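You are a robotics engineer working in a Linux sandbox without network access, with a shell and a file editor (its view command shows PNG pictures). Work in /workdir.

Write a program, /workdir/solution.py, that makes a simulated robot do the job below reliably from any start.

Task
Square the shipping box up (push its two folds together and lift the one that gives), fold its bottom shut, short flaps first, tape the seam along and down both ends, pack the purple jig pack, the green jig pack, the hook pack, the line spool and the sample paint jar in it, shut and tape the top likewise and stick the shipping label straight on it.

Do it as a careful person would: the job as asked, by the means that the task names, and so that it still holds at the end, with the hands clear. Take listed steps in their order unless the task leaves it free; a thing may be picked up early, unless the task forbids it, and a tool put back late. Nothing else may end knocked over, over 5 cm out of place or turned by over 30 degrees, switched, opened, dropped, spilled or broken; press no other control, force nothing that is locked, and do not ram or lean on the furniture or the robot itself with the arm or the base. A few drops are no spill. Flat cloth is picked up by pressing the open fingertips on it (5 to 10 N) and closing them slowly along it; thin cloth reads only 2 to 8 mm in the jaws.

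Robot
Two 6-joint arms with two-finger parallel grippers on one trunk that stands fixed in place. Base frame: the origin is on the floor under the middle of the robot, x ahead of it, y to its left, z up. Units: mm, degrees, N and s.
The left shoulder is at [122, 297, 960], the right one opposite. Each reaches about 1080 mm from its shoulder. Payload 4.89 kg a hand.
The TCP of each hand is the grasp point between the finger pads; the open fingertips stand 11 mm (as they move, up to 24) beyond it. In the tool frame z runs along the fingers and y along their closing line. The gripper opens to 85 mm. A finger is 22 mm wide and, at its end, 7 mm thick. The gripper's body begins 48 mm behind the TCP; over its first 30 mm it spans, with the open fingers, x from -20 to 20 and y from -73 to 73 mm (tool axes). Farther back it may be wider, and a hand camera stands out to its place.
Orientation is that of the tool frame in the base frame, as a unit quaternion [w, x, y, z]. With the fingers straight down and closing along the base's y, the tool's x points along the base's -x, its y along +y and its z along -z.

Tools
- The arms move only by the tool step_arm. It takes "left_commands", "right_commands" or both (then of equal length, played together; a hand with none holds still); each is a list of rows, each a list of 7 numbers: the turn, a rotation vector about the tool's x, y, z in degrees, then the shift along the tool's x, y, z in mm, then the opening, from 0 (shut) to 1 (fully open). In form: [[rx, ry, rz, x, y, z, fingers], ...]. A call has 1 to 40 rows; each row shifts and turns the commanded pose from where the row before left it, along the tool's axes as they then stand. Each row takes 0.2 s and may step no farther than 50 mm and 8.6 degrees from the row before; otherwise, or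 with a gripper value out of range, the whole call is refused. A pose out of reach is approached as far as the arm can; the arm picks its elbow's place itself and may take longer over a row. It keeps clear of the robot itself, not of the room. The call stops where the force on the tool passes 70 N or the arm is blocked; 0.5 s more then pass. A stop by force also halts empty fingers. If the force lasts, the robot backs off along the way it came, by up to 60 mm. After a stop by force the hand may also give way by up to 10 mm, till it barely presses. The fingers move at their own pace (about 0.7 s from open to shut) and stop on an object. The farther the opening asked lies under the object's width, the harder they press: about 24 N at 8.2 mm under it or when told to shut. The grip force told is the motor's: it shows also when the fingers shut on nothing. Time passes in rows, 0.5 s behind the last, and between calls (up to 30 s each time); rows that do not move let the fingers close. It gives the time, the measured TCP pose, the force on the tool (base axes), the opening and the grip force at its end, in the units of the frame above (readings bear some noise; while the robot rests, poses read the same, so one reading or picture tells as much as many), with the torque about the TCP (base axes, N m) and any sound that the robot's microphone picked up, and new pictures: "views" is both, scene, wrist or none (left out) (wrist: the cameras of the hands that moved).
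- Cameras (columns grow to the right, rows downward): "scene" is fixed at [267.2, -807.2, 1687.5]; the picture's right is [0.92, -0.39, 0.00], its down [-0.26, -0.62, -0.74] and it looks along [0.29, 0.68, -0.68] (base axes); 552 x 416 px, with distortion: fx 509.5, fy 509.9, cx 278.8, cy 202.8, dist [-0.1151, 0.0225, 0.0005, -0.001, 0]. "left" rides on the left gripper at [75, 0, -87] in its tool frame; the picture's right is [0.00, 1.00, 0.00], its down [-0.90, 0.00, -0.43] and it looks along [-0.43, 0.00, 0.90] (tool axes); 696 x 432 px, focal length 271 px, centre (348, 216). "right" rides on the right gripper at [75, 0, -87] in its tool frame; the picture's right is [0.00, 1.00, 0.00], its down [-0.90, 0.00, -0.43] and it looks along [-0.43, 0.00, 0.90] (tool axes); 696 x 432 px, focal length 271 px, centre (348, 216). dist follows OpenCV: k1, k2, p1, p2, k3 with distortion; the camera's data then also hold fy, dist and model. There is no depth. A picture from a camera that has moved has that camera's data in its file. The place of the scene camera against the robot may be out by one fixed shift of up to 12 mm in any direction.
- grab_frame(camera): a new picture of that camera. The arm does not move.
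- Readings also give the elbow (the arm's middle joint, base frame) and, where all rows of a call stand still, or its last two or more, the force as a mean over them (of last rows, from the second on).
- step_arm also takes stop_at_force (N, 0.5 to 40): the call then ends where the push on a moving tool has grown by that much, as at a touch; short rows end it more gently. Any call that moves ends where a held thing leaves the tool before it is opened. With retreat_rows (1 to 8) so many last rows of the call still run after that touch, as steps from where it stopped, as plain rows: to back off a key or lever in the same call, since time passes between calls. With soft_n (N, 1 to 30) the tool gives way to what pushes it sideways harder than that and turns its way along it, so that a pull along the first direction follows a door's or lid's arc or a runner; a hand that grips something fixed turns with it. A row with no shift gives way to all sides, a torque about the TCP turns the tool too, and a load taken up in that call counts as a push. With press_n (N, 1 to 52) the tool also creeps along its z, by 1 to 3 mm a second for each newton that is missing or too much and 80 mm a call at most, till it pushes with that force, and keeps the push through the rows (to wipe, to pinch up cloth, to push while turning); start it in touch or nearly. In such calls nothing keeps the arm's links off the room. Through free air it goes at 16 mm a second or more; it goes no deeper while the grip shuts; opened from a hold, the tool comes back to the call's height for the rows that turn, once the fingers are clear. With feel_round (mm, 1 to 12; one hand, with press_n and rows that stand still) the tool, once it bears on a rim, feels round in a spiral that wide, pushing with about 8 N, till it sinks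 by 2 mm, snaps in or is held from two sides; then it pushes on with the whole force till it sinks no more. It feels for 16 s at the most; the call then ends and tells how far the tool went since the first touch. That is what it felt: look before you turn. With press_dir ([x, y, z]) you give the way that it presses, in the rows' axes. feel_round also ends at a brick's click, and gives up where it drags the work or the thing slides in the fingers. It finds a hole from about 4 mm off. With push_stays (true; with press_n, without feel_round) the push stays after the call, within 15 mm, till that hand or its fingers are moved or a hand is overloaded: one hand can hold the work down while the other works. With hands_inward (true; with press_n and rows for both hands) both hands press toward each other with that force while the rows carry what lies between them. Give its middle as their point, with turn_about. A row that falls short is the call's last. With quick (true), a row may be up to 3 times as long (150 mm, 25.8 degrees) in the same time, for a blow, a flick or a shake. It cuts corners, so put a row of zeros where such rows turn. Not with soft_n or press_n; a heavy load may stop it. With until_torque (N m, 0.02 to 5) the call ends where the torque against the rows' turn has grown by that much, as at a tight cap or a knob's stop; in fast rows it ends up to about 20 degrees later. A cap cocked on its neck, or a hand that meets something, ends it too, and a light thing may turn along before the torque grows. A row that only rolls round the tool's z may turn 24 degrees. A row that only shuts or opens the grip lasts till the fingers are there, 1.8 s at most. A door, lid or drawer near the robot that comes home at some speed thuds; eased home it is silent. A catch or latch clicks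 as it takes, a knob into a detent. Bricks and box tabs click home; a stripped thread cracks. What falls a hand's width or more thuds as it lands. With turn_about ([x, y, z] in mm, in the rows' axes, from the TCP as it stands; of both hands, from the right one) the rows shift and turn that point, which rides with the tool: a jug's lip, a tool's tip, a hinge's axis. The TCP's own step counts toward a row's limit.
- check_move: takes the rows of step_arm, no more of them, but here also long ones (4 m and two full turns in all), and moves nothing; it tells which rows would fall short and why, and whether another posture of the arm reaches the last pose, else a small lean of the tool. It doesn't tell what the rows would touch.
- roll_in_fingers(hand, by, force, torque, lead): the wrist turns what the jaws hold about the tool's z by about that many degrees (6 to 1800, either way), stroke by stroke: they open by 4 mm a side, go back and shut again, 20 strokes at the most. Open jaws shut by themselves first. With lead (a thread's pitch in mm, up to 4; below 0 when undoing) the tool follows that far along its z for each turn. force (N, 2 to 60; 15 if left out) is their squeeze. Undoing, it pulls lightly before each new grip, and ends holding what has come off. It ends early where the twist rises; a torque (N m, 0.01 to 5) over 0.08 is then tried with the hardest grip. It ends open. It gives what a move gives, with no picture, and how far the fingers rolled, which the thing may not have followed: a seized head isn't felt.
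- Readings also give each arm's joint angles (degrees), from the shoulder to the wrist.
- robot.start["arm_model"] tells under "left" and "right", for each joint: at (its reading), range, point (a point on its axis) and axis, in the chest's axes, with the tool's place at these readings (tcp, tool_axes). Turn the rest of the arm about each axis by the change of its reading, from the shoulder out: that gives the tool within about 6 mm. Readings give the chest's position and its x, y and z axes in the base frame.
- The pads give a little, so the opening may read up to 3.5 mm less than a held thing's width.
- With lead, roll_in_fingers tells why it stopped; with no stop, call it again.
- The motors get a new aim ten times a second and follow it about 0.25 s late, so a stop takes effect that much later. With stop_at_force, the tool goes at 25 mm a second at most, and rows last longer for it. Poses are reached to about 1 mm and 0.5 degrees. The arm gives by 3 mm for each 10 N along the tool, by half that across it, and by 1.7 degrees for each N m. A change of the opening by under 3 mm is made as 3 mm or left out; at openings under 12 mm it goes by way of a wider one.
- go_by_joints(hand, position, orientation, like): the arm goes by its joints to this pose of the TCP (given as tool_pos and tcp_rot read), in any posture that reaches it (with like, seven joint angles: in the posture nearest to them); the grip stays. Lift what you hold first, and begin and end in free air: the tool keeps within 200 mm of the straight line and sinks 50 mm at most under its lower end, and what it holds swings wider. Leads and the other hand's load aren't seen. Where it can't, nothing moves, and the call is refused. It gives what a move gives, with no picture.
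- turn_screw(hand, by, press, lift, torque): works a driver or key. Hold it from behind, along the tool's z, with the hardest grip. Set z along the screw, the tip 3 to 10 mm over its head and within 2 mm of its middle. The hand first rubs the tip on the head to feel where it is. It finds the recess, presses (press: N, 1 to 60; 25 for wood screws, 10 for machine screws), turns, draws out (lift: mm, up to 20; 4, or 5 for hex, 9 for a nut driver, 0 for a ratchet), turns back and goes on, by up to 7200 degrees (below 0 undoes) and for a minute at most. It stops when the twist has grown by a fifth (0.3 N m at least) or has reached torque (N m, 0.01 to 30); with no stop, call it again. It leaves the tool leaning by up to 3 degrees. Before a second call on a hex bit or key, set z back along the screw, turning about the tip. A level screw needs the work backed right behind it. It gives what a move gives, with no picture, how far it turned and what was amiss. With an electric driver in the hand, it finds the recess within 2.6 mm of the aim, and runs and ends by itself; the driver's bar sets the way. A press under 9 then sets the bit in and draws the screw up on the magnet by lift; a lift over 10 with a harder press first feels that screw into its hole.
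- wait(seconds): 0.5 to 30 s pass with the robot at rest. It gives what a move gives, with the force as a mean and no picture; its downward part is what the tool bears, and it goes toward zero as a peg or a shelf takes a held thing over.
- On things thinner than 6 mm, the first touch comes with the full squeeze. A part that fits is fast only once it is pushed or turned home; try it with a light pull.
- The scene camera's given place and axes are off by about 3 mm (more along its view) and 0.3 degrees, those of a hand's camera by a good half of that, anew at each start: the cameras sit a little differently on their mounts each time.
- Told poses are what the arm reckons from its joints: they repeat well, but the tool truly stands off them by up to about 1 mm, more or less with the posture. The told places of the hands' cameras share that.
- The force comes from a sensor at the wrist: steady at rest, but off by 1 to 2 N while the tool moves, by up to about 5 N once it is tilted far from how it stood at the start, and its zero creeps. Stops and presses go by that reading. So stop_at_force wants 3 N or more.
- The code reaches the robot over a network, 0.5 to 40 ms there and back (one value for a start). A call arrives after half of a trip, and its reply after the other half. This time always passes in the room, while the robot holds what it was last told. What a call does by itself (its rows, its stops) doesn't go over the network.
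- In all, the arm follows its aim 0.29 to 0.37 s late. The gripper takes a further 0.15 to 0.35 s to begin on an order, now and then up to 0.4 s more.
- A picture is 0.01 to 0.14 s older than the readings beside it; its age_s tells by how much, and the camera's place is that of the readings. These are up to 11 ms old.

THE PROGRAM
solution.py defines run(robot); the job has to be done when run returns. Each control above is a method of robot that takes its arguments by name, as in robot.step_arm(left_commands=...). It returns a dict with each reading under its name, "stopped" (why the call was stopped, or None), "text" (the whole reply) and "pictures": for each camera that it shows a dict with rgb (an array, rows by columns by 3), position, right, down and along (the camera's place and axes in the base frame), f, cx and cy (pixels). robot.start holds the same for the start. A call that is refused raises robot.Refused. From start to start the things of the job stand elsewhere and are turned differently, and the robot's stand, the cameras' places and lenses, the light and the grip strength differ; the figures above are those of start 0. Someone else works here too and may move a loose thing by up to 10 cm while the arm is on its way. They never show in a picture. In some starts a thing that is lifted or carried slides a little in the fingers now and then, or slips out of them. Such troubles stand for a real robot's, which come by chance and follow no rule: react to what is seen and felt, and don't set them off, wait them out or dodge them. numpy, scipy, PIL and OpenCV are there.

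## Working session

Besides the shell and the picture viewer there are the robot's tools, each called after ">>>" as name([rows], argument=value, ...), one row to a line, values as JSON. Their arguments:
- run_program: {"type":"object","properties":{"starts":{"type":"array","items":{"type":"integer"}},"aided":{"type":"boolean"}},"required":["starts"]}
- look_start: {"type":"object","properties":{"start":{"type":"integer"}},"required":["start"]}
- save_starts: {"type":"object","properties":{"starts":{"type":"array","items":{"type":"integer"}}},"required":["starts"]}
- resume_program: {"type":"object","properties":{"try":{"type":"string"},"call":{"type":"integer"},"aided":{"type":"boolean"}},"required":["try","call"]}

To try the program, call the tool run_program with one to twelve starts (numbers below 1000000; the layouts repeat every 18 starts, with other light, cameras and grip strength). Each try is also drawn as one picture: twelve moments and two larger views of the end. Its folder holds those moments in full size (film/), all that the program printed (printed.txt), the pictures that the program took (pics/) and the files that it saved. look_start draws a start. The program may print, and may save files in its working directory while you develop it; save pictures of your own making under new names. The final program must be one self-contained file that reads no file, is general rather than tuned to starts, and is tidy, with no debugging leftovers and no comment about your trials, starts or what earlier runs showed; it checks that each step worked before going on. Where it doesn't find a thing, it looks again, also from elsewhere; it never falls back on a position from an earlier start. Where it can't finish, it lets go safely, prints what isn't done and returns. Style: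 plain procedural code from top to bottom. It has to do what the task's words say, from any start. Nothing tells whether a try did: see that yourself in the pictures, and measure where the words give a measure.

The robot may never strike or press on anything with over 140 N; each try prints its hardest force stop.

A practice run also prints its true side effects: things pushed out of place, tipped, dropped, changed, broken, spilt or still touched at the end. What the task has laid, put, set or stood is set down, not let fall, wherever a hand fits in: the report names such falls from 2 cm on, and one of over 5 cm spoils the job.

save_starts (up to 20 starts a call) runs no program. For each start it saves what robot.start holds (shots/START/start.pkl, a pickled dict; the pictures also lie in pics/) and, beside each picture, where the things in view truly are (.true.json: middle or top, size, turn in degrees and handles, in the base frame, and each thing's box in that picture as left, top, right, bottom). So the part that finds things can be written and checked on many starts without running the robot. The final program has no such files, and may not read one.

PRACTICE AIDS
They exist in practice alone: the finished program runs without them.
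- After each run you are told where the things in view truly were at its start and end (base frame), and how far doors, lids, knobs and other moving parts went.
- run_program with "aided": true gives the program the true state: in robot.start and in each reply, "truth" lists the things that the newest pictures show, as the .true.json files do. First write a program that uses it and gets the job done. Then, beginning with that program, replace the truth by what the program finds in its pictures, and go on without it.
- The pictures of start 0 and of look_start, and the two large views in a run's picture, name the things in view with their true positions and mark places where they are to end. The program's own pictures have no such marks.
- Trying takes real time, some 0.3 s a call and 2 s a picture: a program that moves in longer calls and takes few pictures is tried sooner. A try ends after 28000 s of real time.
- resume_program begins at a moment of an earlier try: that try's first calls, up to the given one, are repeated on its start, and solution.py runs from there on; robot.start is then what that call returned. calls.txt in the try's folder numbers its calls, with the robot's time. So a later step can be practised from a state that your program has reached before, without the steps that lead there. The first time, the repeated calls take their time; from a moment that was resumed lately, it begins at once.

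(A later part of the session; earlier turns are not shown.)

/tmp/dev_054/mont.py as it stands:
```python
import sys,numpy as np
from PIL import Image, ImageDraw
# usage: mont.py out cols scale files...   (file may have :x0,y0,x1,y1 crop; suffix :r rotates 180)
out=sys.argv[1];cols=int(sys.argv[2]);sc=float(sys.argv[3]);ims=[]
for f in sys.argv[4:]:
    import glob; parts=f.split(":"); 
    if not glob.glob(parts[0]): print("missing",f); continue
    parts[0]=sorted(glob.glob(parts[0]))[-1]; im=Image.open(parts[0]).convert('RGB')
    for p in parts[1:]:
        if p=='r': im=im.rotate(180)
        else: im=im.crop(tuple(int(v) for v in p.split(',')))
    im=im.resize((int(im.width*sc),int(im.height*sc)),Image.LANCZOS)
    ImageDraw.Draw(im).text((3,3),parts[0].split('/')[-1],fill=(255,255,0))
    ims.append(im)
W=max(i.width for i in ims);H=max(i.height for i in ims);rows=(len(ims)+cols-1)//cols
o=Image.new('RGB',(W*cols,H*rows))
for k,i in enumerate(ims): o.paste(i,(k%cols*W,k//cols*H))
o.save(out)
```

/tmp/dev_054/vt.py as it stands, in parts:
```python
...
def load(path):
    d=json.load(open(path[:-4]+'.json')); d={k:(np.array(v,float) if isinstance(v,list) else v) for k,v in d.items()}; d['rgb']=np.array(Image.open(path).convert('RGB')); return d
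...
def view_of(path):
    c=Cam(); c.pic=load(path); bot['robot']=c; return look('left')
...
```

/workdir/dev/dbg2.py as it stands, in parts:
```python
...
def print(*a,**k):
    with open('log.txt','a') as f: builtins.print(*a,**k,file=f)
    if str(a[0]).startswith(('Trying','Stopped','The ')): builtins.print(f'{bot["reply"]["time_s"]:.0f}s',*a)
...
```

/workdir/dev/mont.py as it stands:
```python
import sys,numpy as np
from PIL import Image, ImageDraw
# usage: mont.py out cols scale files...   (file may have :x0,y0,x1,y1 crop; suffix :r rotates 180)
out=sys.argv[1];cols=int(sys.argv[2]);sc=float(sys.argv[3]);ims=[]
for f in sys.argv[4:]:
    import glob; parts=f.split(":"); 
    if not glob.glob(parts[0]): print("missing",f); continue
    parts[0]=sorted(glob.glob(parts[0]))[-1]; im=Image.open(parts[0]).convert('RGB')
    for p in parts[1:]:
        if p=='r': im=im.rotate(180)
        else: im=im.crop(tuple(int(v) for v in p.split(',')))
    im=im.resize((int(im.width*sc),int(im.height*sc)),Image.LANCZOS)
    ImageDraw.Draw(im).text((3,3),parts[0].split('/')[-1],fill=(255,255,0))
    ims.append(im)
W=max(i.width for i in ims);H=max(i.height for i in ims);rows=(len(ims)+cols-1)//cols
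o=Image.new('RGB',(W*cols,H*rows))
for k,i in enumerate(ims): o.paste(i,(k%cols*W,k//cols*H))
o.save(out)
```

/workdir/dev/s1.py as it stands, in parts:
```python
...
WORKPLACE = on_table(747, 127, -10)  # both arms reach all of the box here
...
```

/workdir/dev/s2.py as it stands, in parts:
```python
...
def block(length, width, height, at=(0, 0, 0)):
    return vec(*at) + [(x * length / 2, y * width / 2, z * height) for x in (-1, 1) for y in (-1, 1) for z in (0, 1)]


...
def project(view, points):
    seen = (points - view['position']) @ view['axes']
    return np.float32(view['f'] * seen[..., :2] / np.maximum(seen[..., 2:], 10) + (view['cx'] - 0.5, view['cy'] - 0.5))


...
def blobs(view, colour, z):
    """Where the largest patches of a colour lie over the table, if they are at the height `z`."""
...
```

```bash
cd /workdir; cat dev/s3.py dev/s4.py
```

```text
# ---------------------------------------------------------------- squaring the box
# `fold` is the frame on the table at the middle of the left fold: x away from the robot, y to the left.

FLAT_BOX = [(block(272, 418, 0, (0, 0, 11)), ('card',))]
LYING = on_table(765, 282)  # the left fold of the opened tube
STANDING = on_table(760, 172, -90)  # the middle of the tube that was stood up


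def left_tip(fold, y, z=0.5, lean=0):
    return within(fold, touching(vec(10, y, z + 12 * max(0, sin(lean))), rot(X, -lean) @ DOWN, (0, -7, SHUT_TIP)))


def right_tip(fold, y, z=1.5, lean=0):
    return within(fold, touching(vec(27, y, z), rot(X, lean) @ DOWN, (0, 7, SHUT_TIP)))


def under_wall(fold, angle, radius=155, lower=0, lean=55):
    """The right fingertips under the right wall, which stands at `angle`."""
    return right_tip(fold, -240 - radius * cos(angle) - 2 * sin(angle), 3 + radius * sin(angle) - lower, lean)


def short_flap(hand, angle, back=0):
    """The grip from the front on a short bottom flap of the lying tube, whose short walls stand at `angle`."""
    up = vec(0, -cos(angle), sin(angle))
    foot, tilt = (6, 30) if hand == 'left' else (6 - 2 * HALF_LENGTH, 0)
    z = cos(tilt) * X - sin(tilt) * up
    return within(LYING, (vec(-107, foot - 2, 3) + 90 * up - back * z, frame(z, -up)))


def spot_flat_box(view):
    score, flat = match(view, FLAT_BOX, on_table(800, 180), 160, 25, 12)
    SEEN('flat', score, flat, view, FLAT_BOX)  #D
    return flat if score > 0.3 else None


def fingertips_at_folds():
    """Set a fingertip on the table at each fold of the flat box. Gives the frame of the left fold."""
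    def both(out, z, **options):  # the left hand leans inward, to keep off what stands beside the box
        return move(left=left_tip(fold, out, z, -24), right=right_tip(fold, -422 - out, 1.2 * z), **options)

    flat = find('left', 'flat box', spot_flat_box)
    fold = shifted(flat, flat[1] @ (210 * Y))
    fingers(left=0, right=0)
    travel(left=left_tip(fold, -8, 130, -24), right=right_tip(fold, -414, 130))
    if not close_to(flat, match(look('left'), FLAT_BOX, flat, 120, 25, 12)[1], 20, 6):
        raise Trouble('the flat box has been moved')
    both(-8, 16, step=15)
    both(12, 16, step=6)  # going outward just over the card moves aside a pack that lies close to a fold
    if both(10, 3, step=5, stop_at_force=8):
        raise Trouble('a fingertip came down on something')
    both(10, 1)
    fold = shifted(fold, fold[1] @ (np.clip(LYING[0][1] + 40 - fold[0][1], -32, 0) * Y))
    both(1, 1, step=4)  # this slides the box aside, which makes room for the left hand to stand upright
    tb('slid')  #D
    move(left=left_tip(fold, 7), right=right_tip(fold, -424), turn=4)
    tb('seated')  #D
    return fold


def take_short_flap(hand):
    fingers(**{hand: 0.45})
    before = short_flap(hand, 40, 70)
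    travel(**{hand: [shifted(before, 70 * Z), before]})
    go(hand, short_flap(hand, 40), step=15)
    pinch(hand, 'short flap')


def open_tube():
    """Squeeze the two folds, lift the right one, and end with the right hand on the right flap."""
    fold = fingertips_at_folds()
    move(left=left_tip(fold, -13), right=right_tip(fold, -410), step=2)
    tb('squeezed')  #D
    if squeeze(fold) < 15:
        raise Trouble('the folds were not firmly between the hands')
    go('right', right_tip(fold, -410, 19.5), step=3)
    move(left=left_tip(fold, 0), right=right_tip(fold, -418, 35), step=3)
    tb('lifted')  #D
    shares = steps(0, 1, 16)
    move(left=[left_tip(blend(fold, LYING, s), 0, lean=8 * s) for s in shares],
         right=[under_wall(blend(fold, LYING, s), 14 + 36 * s, 180 - 20 * s, 12 - 12 * s, 48 * s) for s in shares])
    for angles in (steps(50, 83, 11), steps(83, 40, 9)):
        move(left=[left_tip(LYING, 0, lean=0.85 * a - 34.5) for a in angles], right=[under_wall(LYING, a) for a in angles])
        tb('open')  #D
    go('left', [left_tip(LYING, 15, 30), left_tip(LYING, 20, 170)])
    take_short_flap('left')
    go('right', [under_wall(LYING, 36, 250), shifted(under_wall(LYING, 36, 250), vec(-210, -30, 20))])
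    take_short_flap('right')
    tb('gripped', 'left')  #D
    grip(left=0.4)
    go('left', [short_flap('left', 40, 60), short_flap('left', 90, 70)])


def stand_tube_up():
    """Bend the tube past square by its right flap, take the left one too, and stand it bottom up."""
    go('right', [short_flap('right', a) for a in steps(40, 133, 19)])
    bot['robot'].wait(seconds=15)
    go('right', [short_flap('right', a) for a in steps(133, 90, 9)])
    fingers(left=0.45)
    go('left', short_flap('left', 90), step=15)
    pinch('left', 'short flap')
    tb('both')  #D
    middle = shifted(LYING, vec(0, -118, 93))
    held = {hand: relative(middle, aim(hand)) for hand in HANDS}
    poses = [at_height(blend(middle, (STANDING[0], rot(Y, 90)), s),
                       TABLE + 136 * sin(90 * s) + 93 * cos(90 * s) + min(12, 60 * s)) for s in steps(0, 1, 18)]
    move(**{hand: [within(pose, held[hand]) for pose in poses] for hand in HANDS})
    move(**{hand: shifted(aim(hand), -12 * Z) for hand in HANDS}, step=4)
    tb('down')  #D
    grip(left=0.4, right=0.4)
    move(**{hand: shifted(aim(hand), 75 * Z) for hand in HANDS}, step=20)
    known['box'] = STANDING
    tb('stands', 'left')  #D


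def square_box():
    park('right')
    persist(open_tube, HANDS)
    stand_tube_up()


# ---------------------------------------------------------------- shutting four flaps
# `top` is the frame in the middle of the face to be shut: x along the seam, y across it.

def on_flap(outward, angle, radius, along=0, clear=2):
    """A point over the outer face of the flap on the side `outward`, folded by `angle`."""
    hinge = outward * HALF_LENGTH - 6 * Z if outward[0] else outward * HALF_WIDTH - 2 * Z
    up, out = cos(angle) * Z - sin(angle) * outward, cos(angle) * outward + sin(angle) * Z
    return hinge + radius * up + clear * out + along * (Y if outward[0] else X)


def on_far_flap(top, angle, clear=2):
    axes = rot(Y, -15 * max(0, 1 - angle / 60)) @ rot(Z, 90) @ DOWN
    return within(top, touching(on_flap(X, angle, 74, 30, clear), axes, (0, -42.5 - 3 * sin(angle), OPEN_TIP)))


def crease_short_flaps(top):
    """Fold the short flaps of the empty box well past flat. They stay nearly shut, and keep it square."""
    def fingertip(outward, angle, radius=62, clear=2):
        axes = rot(np.cross(Z, outward), 20 * max(0, 1 - angle / 130)) @ rot(Z, 90) @ DOWN
        return within(top, touching(on_flap(outward, angle, radius, 0, clear), axes, (0, 7 * outward[0], SHUT_TIP)))

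    def both(angles, **where):
        move(left=[fingertip(-X, a, **where) for a in angles], right=[fingertip(X, a, **where) for a in angles], step=25)

    fingers(left=0, right=0)
    both([0], radius=125, clear=22)
    both([0], clear=17)
    tb('folding')  #D
    both([0, *steps(0, 130, 18)])
    bot['robot'].wait(seconds=8)
    both(steps(130, 60, 8))
    move(left=shifted(aim('left'), vec(0, 60, 100)), right=shifted(aim('right'), vec(0, -250, 100)))
    tb('creased', 'left')  #D


def bring_to_workplace(height):
    """Draw the open box over the table by a long flap, unless it is in place. Gives the frame where its flaps fold."""
    flap = vec(0, HALF_WIDTH, height - 16), DOWN
    for _ in range(3):
        find_box(height)
        if close_to(known['box'], WORKPLACE, 12, 4):
            return shifted(known['box'], (height - 88) * Z)
        fingers(left=0.5)
        travel(left=within(known['box'], shifted(flap, 65 * Z)))
        go('left', within(known['box'], flap), step=20)
        pinch('left', 'long flap')
        tb('taken')  #D
        go('left', [within(blend(known['box'], WORKPLACE, s), shifted(flap, Z)) for s in steps(0, 1, 15)])
        grip(left=0.3)
        known['box'] = WORKPLACE
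    raise Trouble('the box does not stay at the workplace')


def hold_short_flaps(top):
    """Press both creased short flaps flat, with a finger of the left hand on each."""
    fingers(left=1)
    travel(left=[shifted(on_far_flap(top, 93), 130 * Z), shifted(on_far_flap(top, 93), 35 * Z)])
    go('left', on_far_flap(top, 93), step=10)
    tb('held', 'left')  #D


def fold_short_flaps(top):
    """Fold both short flaps at once; the left hand's open fingers end up holding both."""
    def near(angle, clear=2):
        point = on_flap(-X, angle, 62 - 10 * sin(angle) ** 4, -25, clear + 11 * abs(sin(angle - 45)))
        return within(top, touching(point, rot(Y, -45) @ DOWN, (0, 0, SHUT_TIP)))

    fingers(left=1, right=0)
    travel(left=shifted(on_far_flap(top, 0, 18), 55 * Z), right=shifted(near(0, 60), top[1] @ vec(0, -200, 60)))
    move(left=on_far_flap(top, 0, 18), right=[near(0, 40), near(0, 18)])
    tb('pre')  #D
    angles = [0, *steps(0, 92, 18)]
    move(left=[on_far_flap(top, min(a, 25 + a / 2)) for a in angles], right=[near(a) for a in angles], step=10)
    tb('mid', 'left')  #D
    go('left', [on_far_flap(top, a) for a in steps(71, 93, 5)])
    tb('short', 'left')  #D
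    go('right', [shifted(aim('right'), top[1] @ vec(-125, across, 40)) for across in (-30, -170)])


def fold_long_flaps(top):
    """Fold both long flaps; the left hand ends up holding them flat, a finger on each."""
    def right_flap(angle, along=-118):
        return within(top, (on_flap(-Y, angle, 74, along, 0), rot(X, -angle) @ frame(vec(1, 0, -0.08), -Z)))

    def left_flap(angle, clear=2):
        spot = 11 * sin(angle), 22.5 + 3 * sin(angle), HALF_OPEN_TIP
        return within(top, touching(on_flap(Y, angle, 66, -50, clear), rot(Y, -10) @ DOWN, spot))

    fingers(right=0.6)
    over = shifted(right_flap(0), 60 * Z)
    travel(right=[shifted(over, top[1] @ vec(15, -120, 0)), over])
    go('right', right_flap(0), step=15)
    pinch('right', 'long flap')
    tb('gripA')  #D
    go('right', [right_flap(a) for a in steps(0, 75, 15)])
    tb('A', 'left')  #D
    nudge('left', 115 * Z)
    free = force('left')
    fingers(left=0.53)
    go('left', [shifted(left_flap(0, 20), 50 * Z), left_flap(0, 20)])
    go('left', [left_flap(a) for a in (0, *steps(0, 73, 15))], step=10)
    tb('B', 'left')  #D
    grip(right=0.1)
    go('right', right_flap(75, -160), step=15)
    go('left', [left_flap(a) for a in steps(73, 90, 4)] + [left_flap(90, -3)])
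    press('left', -Z, 20, free, 2.7)
    tb('flat', 'left')  #D
    if tool('left')[0][2] > left_flap(90, 8)[0][2]:
        raise Trouble('the long flaps do not lie flat')
    nudge('right', top[1] @ vec(0, -200, 70))


def shut_bottom():
    crease_short_flaps(shifted(STANDING, HALF_SHUT_HEIGHT * Z))
    top = persist(lambda: bring_to_workplace(TUBE_HEIGHT), ['left'])
    hold_short_flaps(top)
    fold_long_flaps(top)


def shut_top():
    top = persist(lambda: bring_to_workplace(HALF_SHUT_HEIGHT), ['left'])
    fold_short_flaps(top)
    fold_long_flaps(top)


# ---------------------------------------------------------------- taping
# The frame of the lying gun is on the table under the roll's axle: x toward the nose, z up.

GUN = [(block(120, 22, 30, (-132, -25, 14)), ('red',)), (drum(74, 0, (0, 0, 54)), ('red',)),
       (drum(108, 48, (0, 0, 5)), ('red', 'tape'))]
GUN_GRIP = vec(-94, -25, 26), frame(vec(1, 0, -1), X)
ROLLER = vec(103.5, -60.5, 29)


def spot_gun(view):
    matches = [match(view, GUN, on_table(*point[:2]), 48, 180, 8) for point in blobs(view, 'red', TABLE + 54)]
    score, gun = max(matches, key=lambda found: found[0], default=(0, None))
    SEEN('red tape gun', score, gun, view, GUN)  #D
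    return gun if score > 0.36 else None


def gun_grip(gun):
    """The grip on the lying gun's handle, turned a little where the wrist would be at its end."""
    grips = [turned(within(gun, GUN_GRIP), skew) for skew in (0, -3, 3, -6, 6, -9, -12)]
    return next((pose for pose in grips if abs(wrist_roll('right', pose)) < 172), grips[0])


def take_gun():
    gun = find('right', 'tape gun', spot_gun)
    fingers(right=0.6)
    for _ in range(4):
        over = shifted(gun_grip(gun), 100 * Z)
        travel(right=[at_height(over, 990), over] if not close_to(aim('right'), over, 130, 30) else over)
        before, gun = gun, spot_gun(look('right'))
        if gun is None:
            break
        if close_to(before, gun, 12, 4):
            pose = gun_grip(gun)
            travel(right=shifted(pose, 45 * Z))
            if go('right', pose, step=5, stop_at_force=10):
                raise Trouble('a finger came down on the tape gun')
            pinch('right', 'tape gun', 23)
            known.setdefault('gun', gun)
            HUB('taken')  #D
            nudge('right', 60 * Z, step=15)
            return
    raise Trouble('the tape gun was lost from sight')


def put_gun_back():
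    """Lay the gun where it lay, picking it up again if it has slipped."""
    if 'right' not in bot['holding']:
        if close_to(find('right', 'tape gun', spot_gun), known['gun'], 25, 15):
            return
        take_gun()
    pose = gun_grip(known['gun'])
    travel(right=[shifted(pose, vec(-60, -30, 230)), shifted(pose, 40 * Z)], step=30)
    HUB('back')  #D
    go('right', shifted(pose, 12 * Z), step=10)
    go('right', shifted(pose, -2 * Z), step=3)
    grip(right=0.6)
    nudge('right', 100 * Z)
    gun = spot_gun(look('right'))
    if gun is None or not close_to(gun, known['gun'], 35, 20):
        raise Trouble('the tape gun does not lie in its place')


def roll_tape(top):
    """Roll one strip up the far end, along the seam and down the near end, and cut it."""
    def roller(x, z, pitch, y=0):
        axes = rot(X, 90) @ rot(Z, -pitch)
        return within(top, within((vec(x, y, z) - axes @ ROLLER, axes), GUN_GRIP))

    def lay(stretch, way, stiffness, rips, depth=0):
        """Roll along a stretch, again and harder till the tape is heard to run. Gives how deep the roller was set."""
        count = 0
        for newtons in (8, 10, 12):
            go('right', shifted(stretch[0], depth * way), step=5)
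            depth += press('right', way, newtons, free, stiffness)
            go('right', [shifted(pose, depth * way) for pose in stretch[1:]], step=6)
            count += heard('rip')
            LOG(f'rips {count} {(top[1].T @ (force("right") - free)).round()}\n')  #D
            if count >= rips:
                return depth
            go('right', [shifted(pose, -12 * way) for pose in stretch[::-1]], step=10)
        raise Trouble('the tape did not take')

    end, tail, along = 124, 62, top[1][:, 0]
    beside = roller(110, 60, 60, -220)
    unwound = [at_height(aim('right'), 1000)] if wrist_roll('right', aim('right')) > 0 else []
    travel(right=[*unwound, beside, roller(end + 24, 40, 70), roller(end + 24, -tail, 78)], step=25)
    HUB('far')  #D
    free = force('right')
    heard('rip')
    far = end + 5 - lay([roller(end + 5, -tail, 78), roller(end + 5, -12, 78)], -along, 0.7, 2)
    go('right', [roller(far + 5, 0, 78), roller(far + 3, 12, 78), roller(far - 8, 8, 78)], step=5)
    depth = lay([roller(far - 22, 6, 78), roller(70, 6, 78)], -Z, 2.0, 1)
    brace_box(top)
    lay([roller(70, 6, 78), roller(0, 5, 62), roller(3 - end, 3, 48)], -Z, 2.0, 5, depth)
    go('right', [roller(-end - 9, 2, 42), roller(-end - 18, -9, 32)], step=4)
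    near = -end - 6 + lay([roller(-end - 6, -12, 30), roller(-end - 6, 4 - tail, 30)], along, 1.0, 2)
    go('right', [roller(near - 2, 4 - tail, 45), roller(near - 8, 4 - tail, 58)], turn=3)
    LOG(f'cut {bot["heard"]}\n')  #D
    go('right', roller(-end - 45, 4 - tail, 55), step=10)
    go('right', [roller(-end - 45, 40, 50), roller(-60, 80, 45, -220)], step=25)
    tb('taped', 'left')  #D
    if not heard('snap'):
        raise Trouble('the tape was not cut')


def brace_box(top):
    """Move the left hand off the seam, to press on the box's left edge."""
    brace = within(top, touching(vec(-20, 84, 0), rot(X, -30) @ rot(Z, -90) @ DOWN, (11, 0, HALF_OPEN_TIP)))
    if close_to(aim('left'), brace, 20, 10):
        return
    nudge('left', 45 * Z)
    travel(left=[shifted(aim('left'), top[1] @ (110 * Y)), shifted(brace, 35 * Z), shifted(brace, 8 * Z)])
    free = force('left')
    go('left', shifted(brace, -7 * Z), step=4)
    press('left', -Z, 20, free, 2.4)
    tb('brace')  #D


def lay_strip(height):
    take_gun()
    spot_box(look('left'), height, 27, 0.28)  # from so close, only a part of it shows
    try:
        roll_tape(shifted(known['box'], height * Z))
    except Trouble:
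        if 'right' in bot['holding']:
            go('right', raised('right', TABLE + height + 260), step=15)
            persist(put_gun_back, ['right'])
        raise


def tape_shows(height):
    """Whether a strip stands out from the card on the seam and on both ends, seen from before and behind the box."""
    top, _ = find_box(height)
    lines = [np.linspace(*ends, 20) for ends in (((-110, 0, 0), (110, 0, 0)), ((-124, 0, -10), (-124, 0, -42)),
                                                 ((124, 0, -10), (124, 0, -42)))]
    shown = np.zeros((3, 20), bool)
    for faces, pose in (((0, 1), (vec(-130, 0, 70), DOWN)), ((0, 2), (vec(150, 0, 60), rot(Y, -25) @ rot(Z, -150) @ DOWN))):
        travel(left=within(top, pose))
        view = look('left')
        for face in faces:
            spots = lines[face] + np.outer((-8, -42, 42), Y)[:, None]
            strip, *beside = sample(view, 'saturation', top[0] + spots @ top[1].T)
            shown[face] |= np.abs(strip - beside).min(axis=0) > 0.035
        KEEP('tape', view, top, lines)  #D
    LOG(f'tape shares {shown.mean(axis=1).tolist()}\n')  #D
    return shown.mean(axis=1).min() > 0.35


def tape_seam(height):
    """Tape the flaps that the left hand holds shut, and put the gun back."""
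    known.pop('gun', None)
    for attempt in range(2):
        if attempt:
            print('Trying again, as the tape does not show on the seam and on both ends.')
            brace_box(shifted(known['box'], height * Z))
        persist(lambda: lay_strip(height), ['right'], 4)
        nudge('left', 60 * Z)
        persist(put_gun_back, ['right'], 4)
        park('right')
        if tape_shows(height):
            return
    raise Trouble('the tape does not show on the seam and on both ends')


# ---------------------------------------------------------------- turning the box over

def quarter_turn(box, goal, below, ahead):
    """Tip the box away from the robot between both hands; `below` and `ahead` are its reaches from its walls' middle."""
    def hands(angle, off, lift=0):
        point, axes = blend(box, goal, angle / 90)
        middle = point + (below * cos(angle) + ahead * sin(angle) + lift) * Z, axes @ rot(Y, angle + 15)
        return {hand: within(middle, touching(side * (HALF_WIDTH + 2 + off) * Y,
                                              frame(vec(cos(35), -side * sin(35), 0), side * Y), (-11, 0, 18)))
                for hand, side in zip(HANDS, (1, -1))}

    def both(poses, **options):
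        move(**{hand: [pose[hand] for pose in poses] for hand in HANDS}, **options)

    fingers(left=0.7, right=0.7)
    travel(**hands(0, 30, 50))
    both([hands(0, 12)])
    free = squeeze(box)
    both([hands(0, -5)], step=3)
    tb('squeeze')  #D
    if squeeze(box) - free < 4:
        raise Trouble('the box was not between the hands')
    both([hands(a, -5, 10 * min(1, a / 10)) for a in steps(0, 90, 18)])
    both([hands(90, -5, -1)], step=3)
    held = squeeze(goal)
    both([hands(90, 8)], step=3)
    LOG(f'squeeze held {held - squeeze(goal):.1f}\n')  #D
    if held - squeeze(goal) < 3:
        raise Trouble('the box slipped from between the hands')
    both([hands(90, 30, 10)])


def turn_over():
    travel(left=shifted(aim('left'), 170 * Y))
    quarter_turn(known['box'], WORKPLACE, 137, 124)
    quarter_turn(WORKPLACE, WORKPLACE, 124, 47)
    tb('over', 'left')  #D
    known['box'] = WORKPLACE
    move(**{hand: shifted(aim(hand), 190 * Z) for hand in HANDS})
    park('right')
```

```bash
cd /workdir; cat dev/dbg2.py; ls runs/065_start199 runs/065_start199/pics | head -100; grep -n "hook" runs/065_start199/log.txt | cut -c1-250
```

```text
np.set_printoptions(precision=0, suppress=True, linewidth=200)
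FIRST=0
import builtins
def print(*a,**k):
    with open('log.txt','a') as f: builtins.print(*a,**k,file=f)
    if str(a[0]).startswith(('Trying','Stopped','The ')): builtins.print(f'{bot["reply"]["time_s"]:.0f}s',*a)
def SETUP(): pass
def SKIP(n):
    if n==FIRST: SETUP()
    if n>=FIRST: print(f'== {n} t={bot["reply"]["time_s"]} ')
    return n<FIRST
def LOG(s): print(s,end='' if s.endswith('\n') else ' ')
def DEBUG(r):
    o=[l for l in r['text'].split('\n') if not l.startswith(('left_','right_','chest','time','heard','left joints','right joints','stops so')) and l.strip() and 'as much as was asked' not in l]
    o=[l.split('; the commanded')[0] for l in o if l not in bot.setdefault('told',set())]
    bot['told']=bot.get('told',set())|{l for l in o if l.startswith('hardest')}
    o=[l for l in o if 'left the tool' not in l or bot['holding']]
    if 'thud' in r['text']: o.append('THUD')
    if o: print(f'  !{r["time_s"]}',' / '.join(o)[:200])
def truth(cam):
    if 'truth' not in bot['robot'].start: return {}
    return {t['name']:t for t in bot['robot'].grab_frame(camera=cam).get('truth',[])}
def tb(tag,cam=None):
    T=truth(cam) if cam else {}; o=[]
    for n,t in sorted(T.items()):
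        if n=='shipping box inside': o.append(f"in{[round(v) for v in t['top']]}y{t['yaw']:.0f}")
        elif n=='shipping box': o.append(f"fw{[round(v) for v in t['centre']]}")
        elif 'flap' in n and abs(t['now'])>2.5: w=n.split(); o.append(f"{w[2][0]}{w[3][0].upper()}:{t['now']:.0f}")
        elif 'wall' in n and not any(x.startswith('th') for x in o): o.append(f"th:{180-t['now'] if 'back' in n else t['now']:.0f}")
    F=lambda h:f"{h[0]}{force(h).round().astype(int).tolist()}o{gap(h):.0f}".replace(' ','')
    print(tag,f"t={bot['reply']['time_s']:.0f}",F('left'),F('right'),' '.join(o))
def lab(tag):
    t=truth('left').get('shipping label'); print(tag,t and (t['centre'],t['yaw'],t['tilt']),gap('left'))
def SEEN(name,score,pose,view,shape):
    if pose is None: print(f'[{name}: none {score:.2f}]'); return
    yaw=np.degrees(np.arctan2(pose[1][1,0],pose[1][0,0])); T=bot.get('truth',[]); e=''; p=pose[0]; dy=0
    if name=='flat': p=p+pose[1]@vec(0,90,0); name='shipping box'; dy=90
    if 'label' in name: dy=90
    if 'gun' in name: p=p-pose[1]@vec(39,9,0)
    ts=[t for t in T if name.endswith(t['name'])]
    if ts:
        t=min(ts,key=lambda t:np.linalg.norm(p[:2]-t.get('centre',t.get('top'))[:2])); e=f" err {(p[:2]-t.get('centre',t.get('top'))[:2]).round()} {(yaw-t['yaw']+dy+90)%180-90:.1f}"
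    print(f'[{name[-10:]} {score:.2f} {p[:2].round()} {yaw:.0f}{e}]')
    im=view['rgb'][...,::-1].copy()
    for corners,_ in shape: cv2.polylines(im,[np.int32(cv2.convexHull(project(view,pose[0]+corners@pose[1].T))*16)],True,(255,255,0),1,cv2.LINE_AA,4)
    bot['n']=bot.get('n',0)+1; cv2.imwrite(f'seen_{bot["n"]:02d}_{name[-6:].replace(" ","")}.jpg',im)
def HUB(tag):
    v=look('right'); m=v['red'].copy(); m[170:]=0; r,c=np.nonzero(m)
    if len(r): print(f'hub {tag} {c.mean():.0f},{np.percentile(r,99):.0f} n{len(r)} gap {gap("right")}')
def KEEP(name,view,top,lines):
    im=view['rgb'][...,::-1].copy()
    for l in lines:
        for u,v in project(view,top[0]+l[[0,-1]]@top[1].T): cv2.circle(im,(int(u+.5),int(v+.5)),1,(255,255,0),-1)
    bot['n']=bot.get('n',0)+1; cv2.imwrite(f'seen_{bot["n"]:02d}_{name}.jpg',im)
runs/065_start199:
calls.txt
film
film.png
log.txt
pics
printed.txt
seen_01_ngbox.jpg
seen_02_inside.jpg
seen_03_inside.jpg
seen_04_pegun.jpg
seen_05_pegun.jpg
seen_06_inside.jpg
seen_07_pegun.jpg
seen_08_inside.jpg
seen_09_tape.jpg
seen_10_tape.jpg
seen_11_inside.jpg
seen_12_label.jpg
seen_13_gpack.jpg
seen_14_gpack.jpg
seen_15_gpack.jpg
seen_16_gpack.jpg
seen_17_kpack.jpg
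seen_18_kpack.jpg
seen_19_spool.jpg
seen_20_spool.jpg
seen_21_ntjar.jpg
seen_22_ntjar.jpg
seen_23_inside.jpg
seen_24_pegun.jpg
seen_25_pegun.jpg
seen_26_inside.jpg
seen_27_pegun.jpg
seen_28_inside.jpg
seen_29_tape.jpg
seen_30_tape.jpg
seen_31_inside.jpg
seen_32_label.jpg
seen_33_label.jpg
seen_34_inside.jpg
seen_35_label.jpg
solution.py

runs/065_start199/pics:
000_left.json
000_left.png
000_right.json
000_right.png
000_scene.json
000_scene.png
003_left.json
003_left.png
006_left.json
006_left.png
034_left.json
034_left.png
050_left.json
050_left.png
060_left.json
060_left.png
063_left.json
063_left.png
072_left.json
072_left.png
075_left.json
075_left.png
081_left.json
081_left.png
086_left.json
086_left.png
093_left.json
093_left.png
097_right.json
097_right.png
099_right.json
099_right.png
104_right.json
104_right.png
106_left.json
106_left.png
109_right.json
109_right.png
141_left.json
141_left.png
146_right.json
146_right.png
151_right.json
151_right.png
155_left.json
155_left.png
157_left.json
157_left.png
159_left.json
159_left.png
180_left.json
180_left.png
184_left.json
184_left.png
186_left.json
59:0.84 0.54 0.40 [hook pack 0.84 [717. -82.] -61 err [2. 0.] 0.2]
60:0.71 0.36 0.35 [hook pack 0.71 [717. -83.] -60 err [ 2. -1.] 1.1]
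62:Trying again, as the hook pack slipped out of the right hand.
```

```bash
cd /workdir; ls runs/065_start199/pics | grep png | tr '\n' ' '; sed -n 50,75p runs/065_start199/log.txt | cut -c1-250; sed -n 190,225p runs/065_start199/calls.txt | cut -c1-150
```

```text
000_left.png 000_right.png 000_scene.png 003_left.png 006_left.png 034_left.png 050_left.png 060_left.png 063_left.png 072_left.png 075_left.png 081_left.png 086_left.png 093_left.png 097_right.png 099_right.png 104_right.png 106_left.png 109_right.png 141_left.png 146_right.png 151_right.png 155_left.png 157_left.png 159_left.png 180_left.png 184_left.png 186_left.png 189_left.png 192_left.png 204_left.png 207_left.png 209_left.png 222_left.png 225_right.png 227_right.png 236_right.png 239_right.png 241_right.png 253_right.png 256_left.png 258_left.png 271_left.png 272_left.png 274_left.png 278_left.png 280_left.png 287_left.png 291_left.png 297_left.png 300_right.png 303_right.png 307_right.png 309_left.png 311_right.png 337_left.png 341_right.png 346_right.png 350_left.png 352_left.png 354_left.png 356_left.png 358_left.png 360_left.png 365_left.png 366_left.png 370_left.png 375_left.png 397_left.png == 4 t=329.0 
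[box inside 0.64 [744. 124.] -12 err [-5. -3.] -0.7]
[ping label 0.83 [906. 496.] 3 err [-1. -2.] 0.2]
0.76 0.39 0.43 0.75 [e jig pack 0.76 [729. 516.] -19 err [-1. -4.] -0.2]
0.70 0.31 0.69 0.30 [e jig pack 0.70 [730. 517.] -19 err [-0. -3.] -0.2]
first 36 purple jig pack (33, -18) level 36 [0. 0. 1.] gap 49.7
0.81 0.36 0.33 [n jig pack 0.81 [846. 664.] 68 err [-1. -4.] 0.3]
0.76 0.36 0.31 [n jig pack 0.76 [848. 666.] 68 err [ 1. -2.] -0.4]
first 35 green jig pack (-33, -18) level 35 [0. 0. 0.] gap 49.7
0.84 0.54 0.40 [hook pack 0.84 [717. -82.] -61 err [2. 0.] 0.2]
0.71 0.36 0.35 [hook pack 0.71 [717. -83.] -60 err [ 2. -1.] 1.1]
  !419.9 stopped in row 5 (right hand): the held thing left the tool
Trying again, as the hook pack slipped out of the right hand.
0.76 0.37 [line spool 0.76 [ 677. -223.] -13 err [ 1. -0.] -17.7]
0.81 0.33 [line spool 0.81 [ 676. -223.] -79 err [ 0. -0.] -84.2]
first 59 line spool (-33, -18) level 59 [0. 0. 2.] gap 54.0
0.65 0.43 [ paint jar 0.65 [752. 639.] 148 err [ 1. -4.] -5.0]
0.52 [ paint jar 0.52 [751. 640.] -158 err [ 0. -3.] 49.4]
first 61 sample paint jar (33, 52) level 61 [2. 0. 1.] gap 47.5
packed t=497 l[0,0,0]o85 r[0,1,1]o85 fw[731, 37, 787] th:88 fB:90 in[749, 127, 748]y169
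== 5 t=496.7 
[box inside 0.64 [744. 124.] -12 err [-5. -3.] -0.6]
pre t=507 l[1,1,0]o85 r[0,0,0]o0 
mid t=512 l[2,-1,4]o85 r[3,2,7]o0 fw[732, 37, 787] bB:90 th:88 in[749, 127, 748]y169 lT:68 rB:90 rT:86
short t=514 l[0,1,5]o86 r[2,1,4]o0 fw[732, 37, 787] bB:90 th:88 in[749, 127, 748]y169 lT:89 rB:90 rT:89
gripA t=522 l[0,-1,5]o86 r[2,2,0]o4 
190 412.2 s grab_frame
191 413.7 s step_arm
192 416.2 s step_arm
193 418.4 s step_arm
194 419.9 s step_arm
195 421.4 s step_arm
196 422.9 s step_arm
197 425.6 s step_arm
198 425.6 s grab_frame
199 426.7 s step_arm
200 431.8 s step_arm
201 431.8 s grab_frame
202 434.0 s step_arm
203 434.0 s grab_frame
204 435.4 s step_arm
205 437.9 s step_arm
206 439.2 s step_arm
207 445.7 s step_arm
208 447.8 s step_arm
209 450.9 s step_arm
210 452.0 s step_arm
211 453.3 s step_arm
212 455.4 s step_arm
213 456.5 s step_arm
214 456.5 s grab_frame
215 461.6 s step_arm
216 463.3 s step_arm
217 463.3 s grab_frame
218 466.2 s step_arm
219 466.2 s grab_frame
220 467.7 s step_arm
221 470.8 s step_arm
222 472.4 s step_arm
223 477.9 s step_arm
224 480.0 s step_arm
225 484.6 s step_arm
```

```bash
cd /workdir; python dev/mont.py /tmp/m.png 2 1 runs/065_start199/pics/227_right.png runs/065_start199/pics/236_right.png runs/065_start199/pics/253_right.png runs/065_start199/pics/271_left.png && echo ok; cat dev/vt.py | head -60
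```

```text
ok
import sys,os,time,pickle,json,glob
for f in('s1','s2','s3','s4','s5'): exec(open(f'/workdir/dev/{f}.py').read())
from PIL import Image
LOG=DEBUG=SEEN=tb=lambda *a,**k:None
def load(path):
    d=json.load(open(path[:-4]+'.json')); d={k:(np.array(v,float) if isinstance(v,list) else v) for k,v in d.items()}; d['rgb']=np.array(Image.open(path).convert('RGB')); return d
class Cam:
    def grab_frame(s,camera): return {'pictures':{camera:s.pic}}
def view_of(path):
    c=Cam(); c.pic=load(path); bot['robot']=c; return look('left')
def yaw_of(p): return np.degrees(np.arctan2(p[1][1,0],p[1][0,0]))
def draw(im,view,shape,pose,col=(255,0,255),s=1):
    for corners,_ in shape:
        h=cv2.convexHull(project(view,pose[0]+corners@pose[1].T)); cv2.polylines(im,[np.int32(((h+0.5)*s-0.5)*16)],True,col,1,cv2.LINE_AA,4)
def big(view,s=2): return cv2.resize(view['rgb'][...,::-1],None,fx=s,fy=s,interpolation=cv2.INTER_CUBIC)
```

View /tmp/m.png

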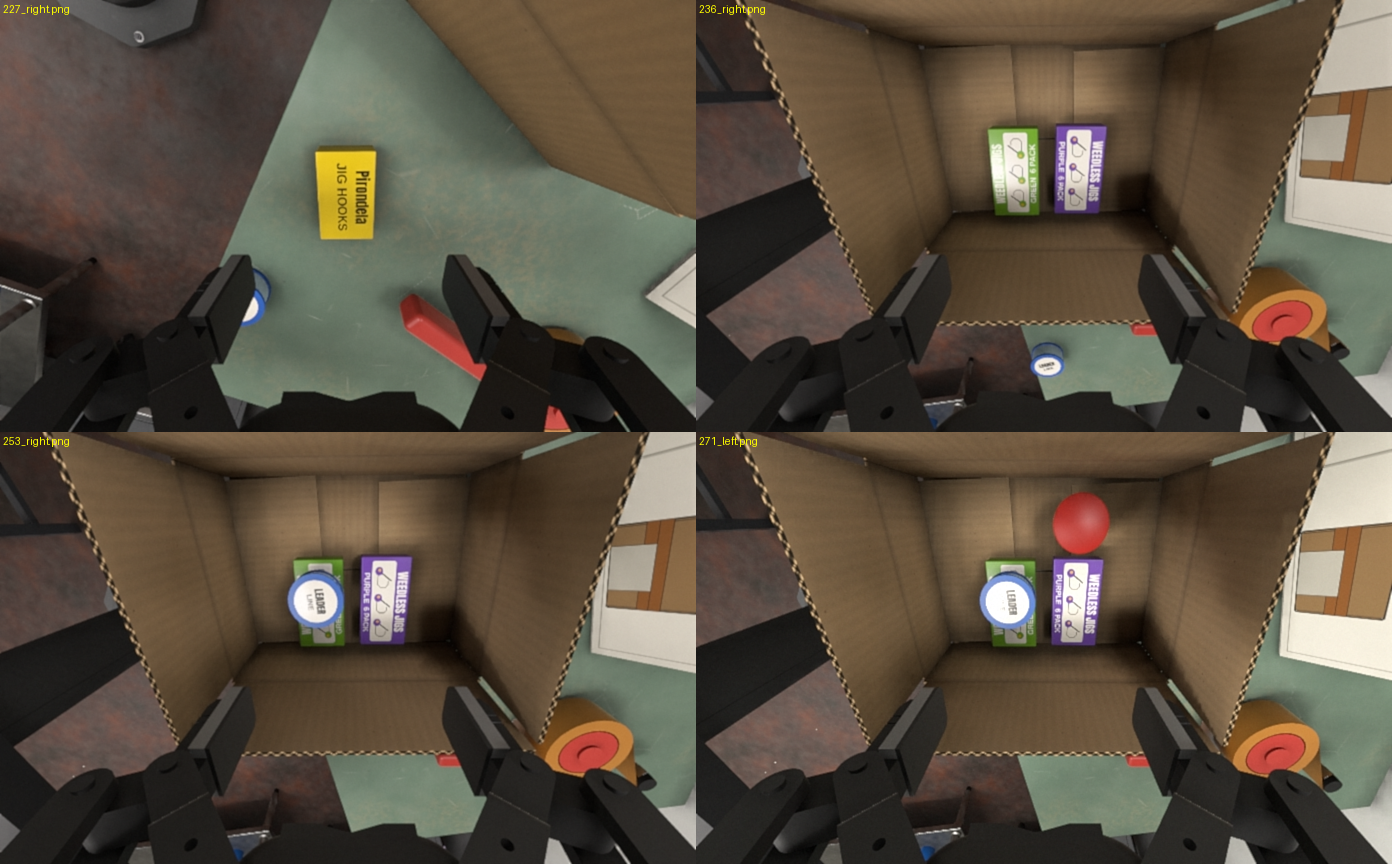

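```bash
cd /workdir; cat > /tmp/a.py <<'E'
exec(open('/workdir/dev/vt.py').read())
v=view_of('/workdir/runs/065_start199/pics/236_right.png')
im=v['rgb'][...,::-1].copy(); im[v['yellow']]=(255,0,255); cv2.imwrite('/tmp/m.png',cv2.resize(im,None,fx=2,fy=2,interpolation=cv2.INTER_NEAREST))
print(v['yellow'].sum(), blobs(v,'yellow',780), v['position'])
# list all in-box pictures
n=0
for d in sorted(glob.glob('/workdir/runs/06[3-5]*')):
    o=[]
    for j in sorted(glob.glob(d+'/pics/*.json')):
        c=json.load(open(j))
        if 'position' in c and abs(c['position'][2]-1056)<8 and 690<c['position'][0]<820 and 130<c['position'][1]<240: o.append(os.path.basename(j)[:-5])
    print(d,o)
E
python /tmp/a.py
```

```text
183 [array([723.68258538, 151.59628257, 780.        ])] [ 754.9  179.5 1057.3]
/workdir/runs/063_start11 []
/workdir/runs/064_start11 ['213_left', '230_left', '247_right', '265_right', '282_left', '283_left']
/workdir/runs/064_start14 ['215_left', '233_left', '250_right', '267_right', '285_left', '286_left']
/workdir/runs/064_start3 ['202_left', '220_left', '237_right', '255_right', '272_left', '273_left']
/workdir/runs/064_start9 ['214_left', '231_left', '249_right', '266_right', '283_left', '284_left']
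/workdir/runs/065_start199 ['204_left', '222_left', '236_right', '253_right', '271_left', '272_left']
/workdir/runs/065_start200 ['201_left', '219_left', '236_right', '253_right', '271_left', '272_left']
/workdir/runs/065_start204 ['200_left', '218_left', '235_right', '252_right', '270_left', '271_left']
/workdir/runs/065_start205 ['204_left', '221_left', '239_right', '256_right', '274_left', '275_left']
/workdir/runs/065_start208 ['204_left', '221_left', '239_right', '256_right', '273_left', '274_left']
/workdir/runs/065_start214 ['207_left', '225_left', '242_right', '259_right', '277_left', '278_left']
```

View /tmp/m.png

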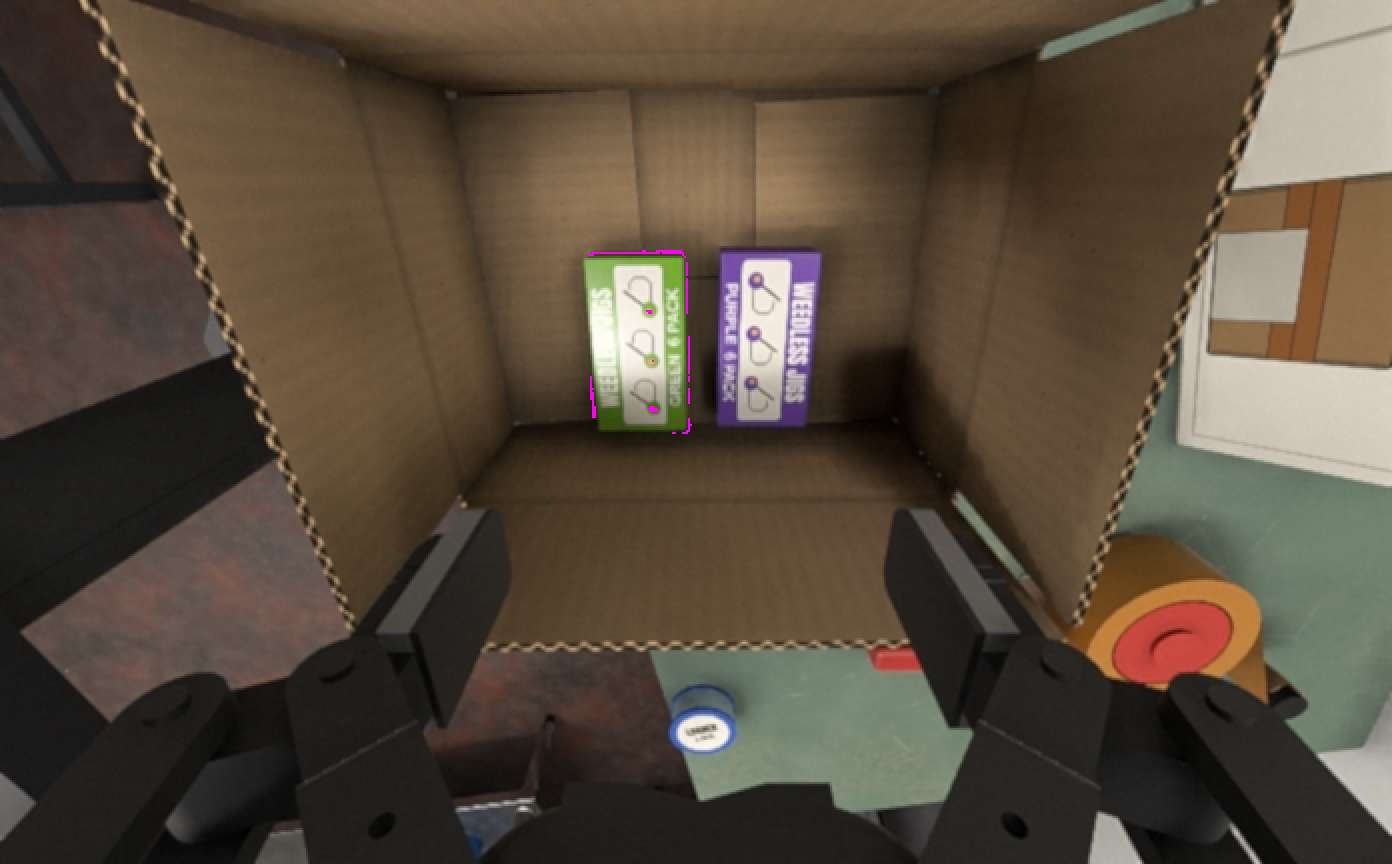

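```bash
cd /workdir; cat > /tmp/a.py <<'E'
exec(open('/workdir/dev/vt.py').read())
for d in sorted(glob.glob('/workdir/runs/06[4-5]*')):
    o=[]
    for j in sorted(glob.glob(d+'/pics/*.json')):
        c=json.load(open(j))
        if 'position' in c and abs(c['position'][2]-1056)<8 and 690<c['position'][0]<820 and 130<c['position'][1]<240: o.append(j[:-5]+'.png')
    print(d[-12:],end=' ')
    for p in o[:5]:
        v=view_of(p)
        m=np.zeros(v['rgb'].shape[:2],np.uint8)
        cv2.fillConvexPoly(m,np.int32(cv2.convexHull(project(v,WORKPLACE[0]+block(236,176,70)@WORKPLACE[1].T))),1)
        print([int((cv2.erode(np.uint8(v[c]),np.ones((3,3)))*m).sum()) for c in ('purple','green','yellow','blue','red')],end=' ')
    print()
E
python /tmp/a.py
```

```text
/064_start11 [561, 0, 0, 0, 0] [572, 661, 20, 0, 0] [80, 299, 1521, 0, 0] [80, 255, 1509, 78, 0] [132, 517, 2253, 201, 2569] 
/064_start14 [575, 0, 0, 0, 0] [626, 705, 1, 0, 0] [666, 280, 2208, 0, 0] [575, 307, 2078, 526, 0] [523, 288, 2008, 492, 2591] 
s/064_start3 [601, 0, 0, 0, 0] [601, 731, 0, 0, 0] [281, 707, 2423, 0, 0] [322, 575, 2410, 481, 0] [303, 598, 1481, 419, 2630] 
s/064_start9 [706, 0, 0, 0, 0] [752, 574, 0, 0, 0] [174, 634, 2732, 0, 0] [202, 534, 2777, 476, 0] [110, 497, 2760, 302, 2652] 
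065_start199 [690, 0, 0, 0, 0] [744, 683, 0, 0, 0] [792, 746, 0, 0, 0] [785, 597, 0, 349, 0] [728, 538, 0, 293, 2481] 
065_start200 [611, 0, 0, 0, 0] [640, 625, 0, 0, 0] [705, 148, 2545, 0, 0] [558, 264, 2332, 533, 0] [469, 161, 2485, 446, 2559] 
065_start204 [675, 0, 0, 0, 0] [674, 641, 0, 0, 0] [201, 707, 2888, 0, 0] [219, 603, 2861, 472, 0] [117, 540, 2850, 265, 2617] 
065_start205 [621, 0, 0, 0, 0] [806, 737, 0, 0, 0] [839, 350, 1737, 0, 0] [610, 368, 1585, 645, 0] [620, 386, 1363, 619, 2465] 
065_start208 [719, 0, 0, 0, 0] [760, 713, 1, 0, 0] [187, 705, 2703, 0, 0] [210, 575, 2699, 258, 0] [155, 576, 2561, 309, 2545] 
065_start214 [837, 0, 0, 0, 0] [888, 761, 0, 0, 0] [879, 355, 1674, 0, 0] [695, 444, 1607, 645, 0] [690, 559, 1419, 715, 2512] 
```

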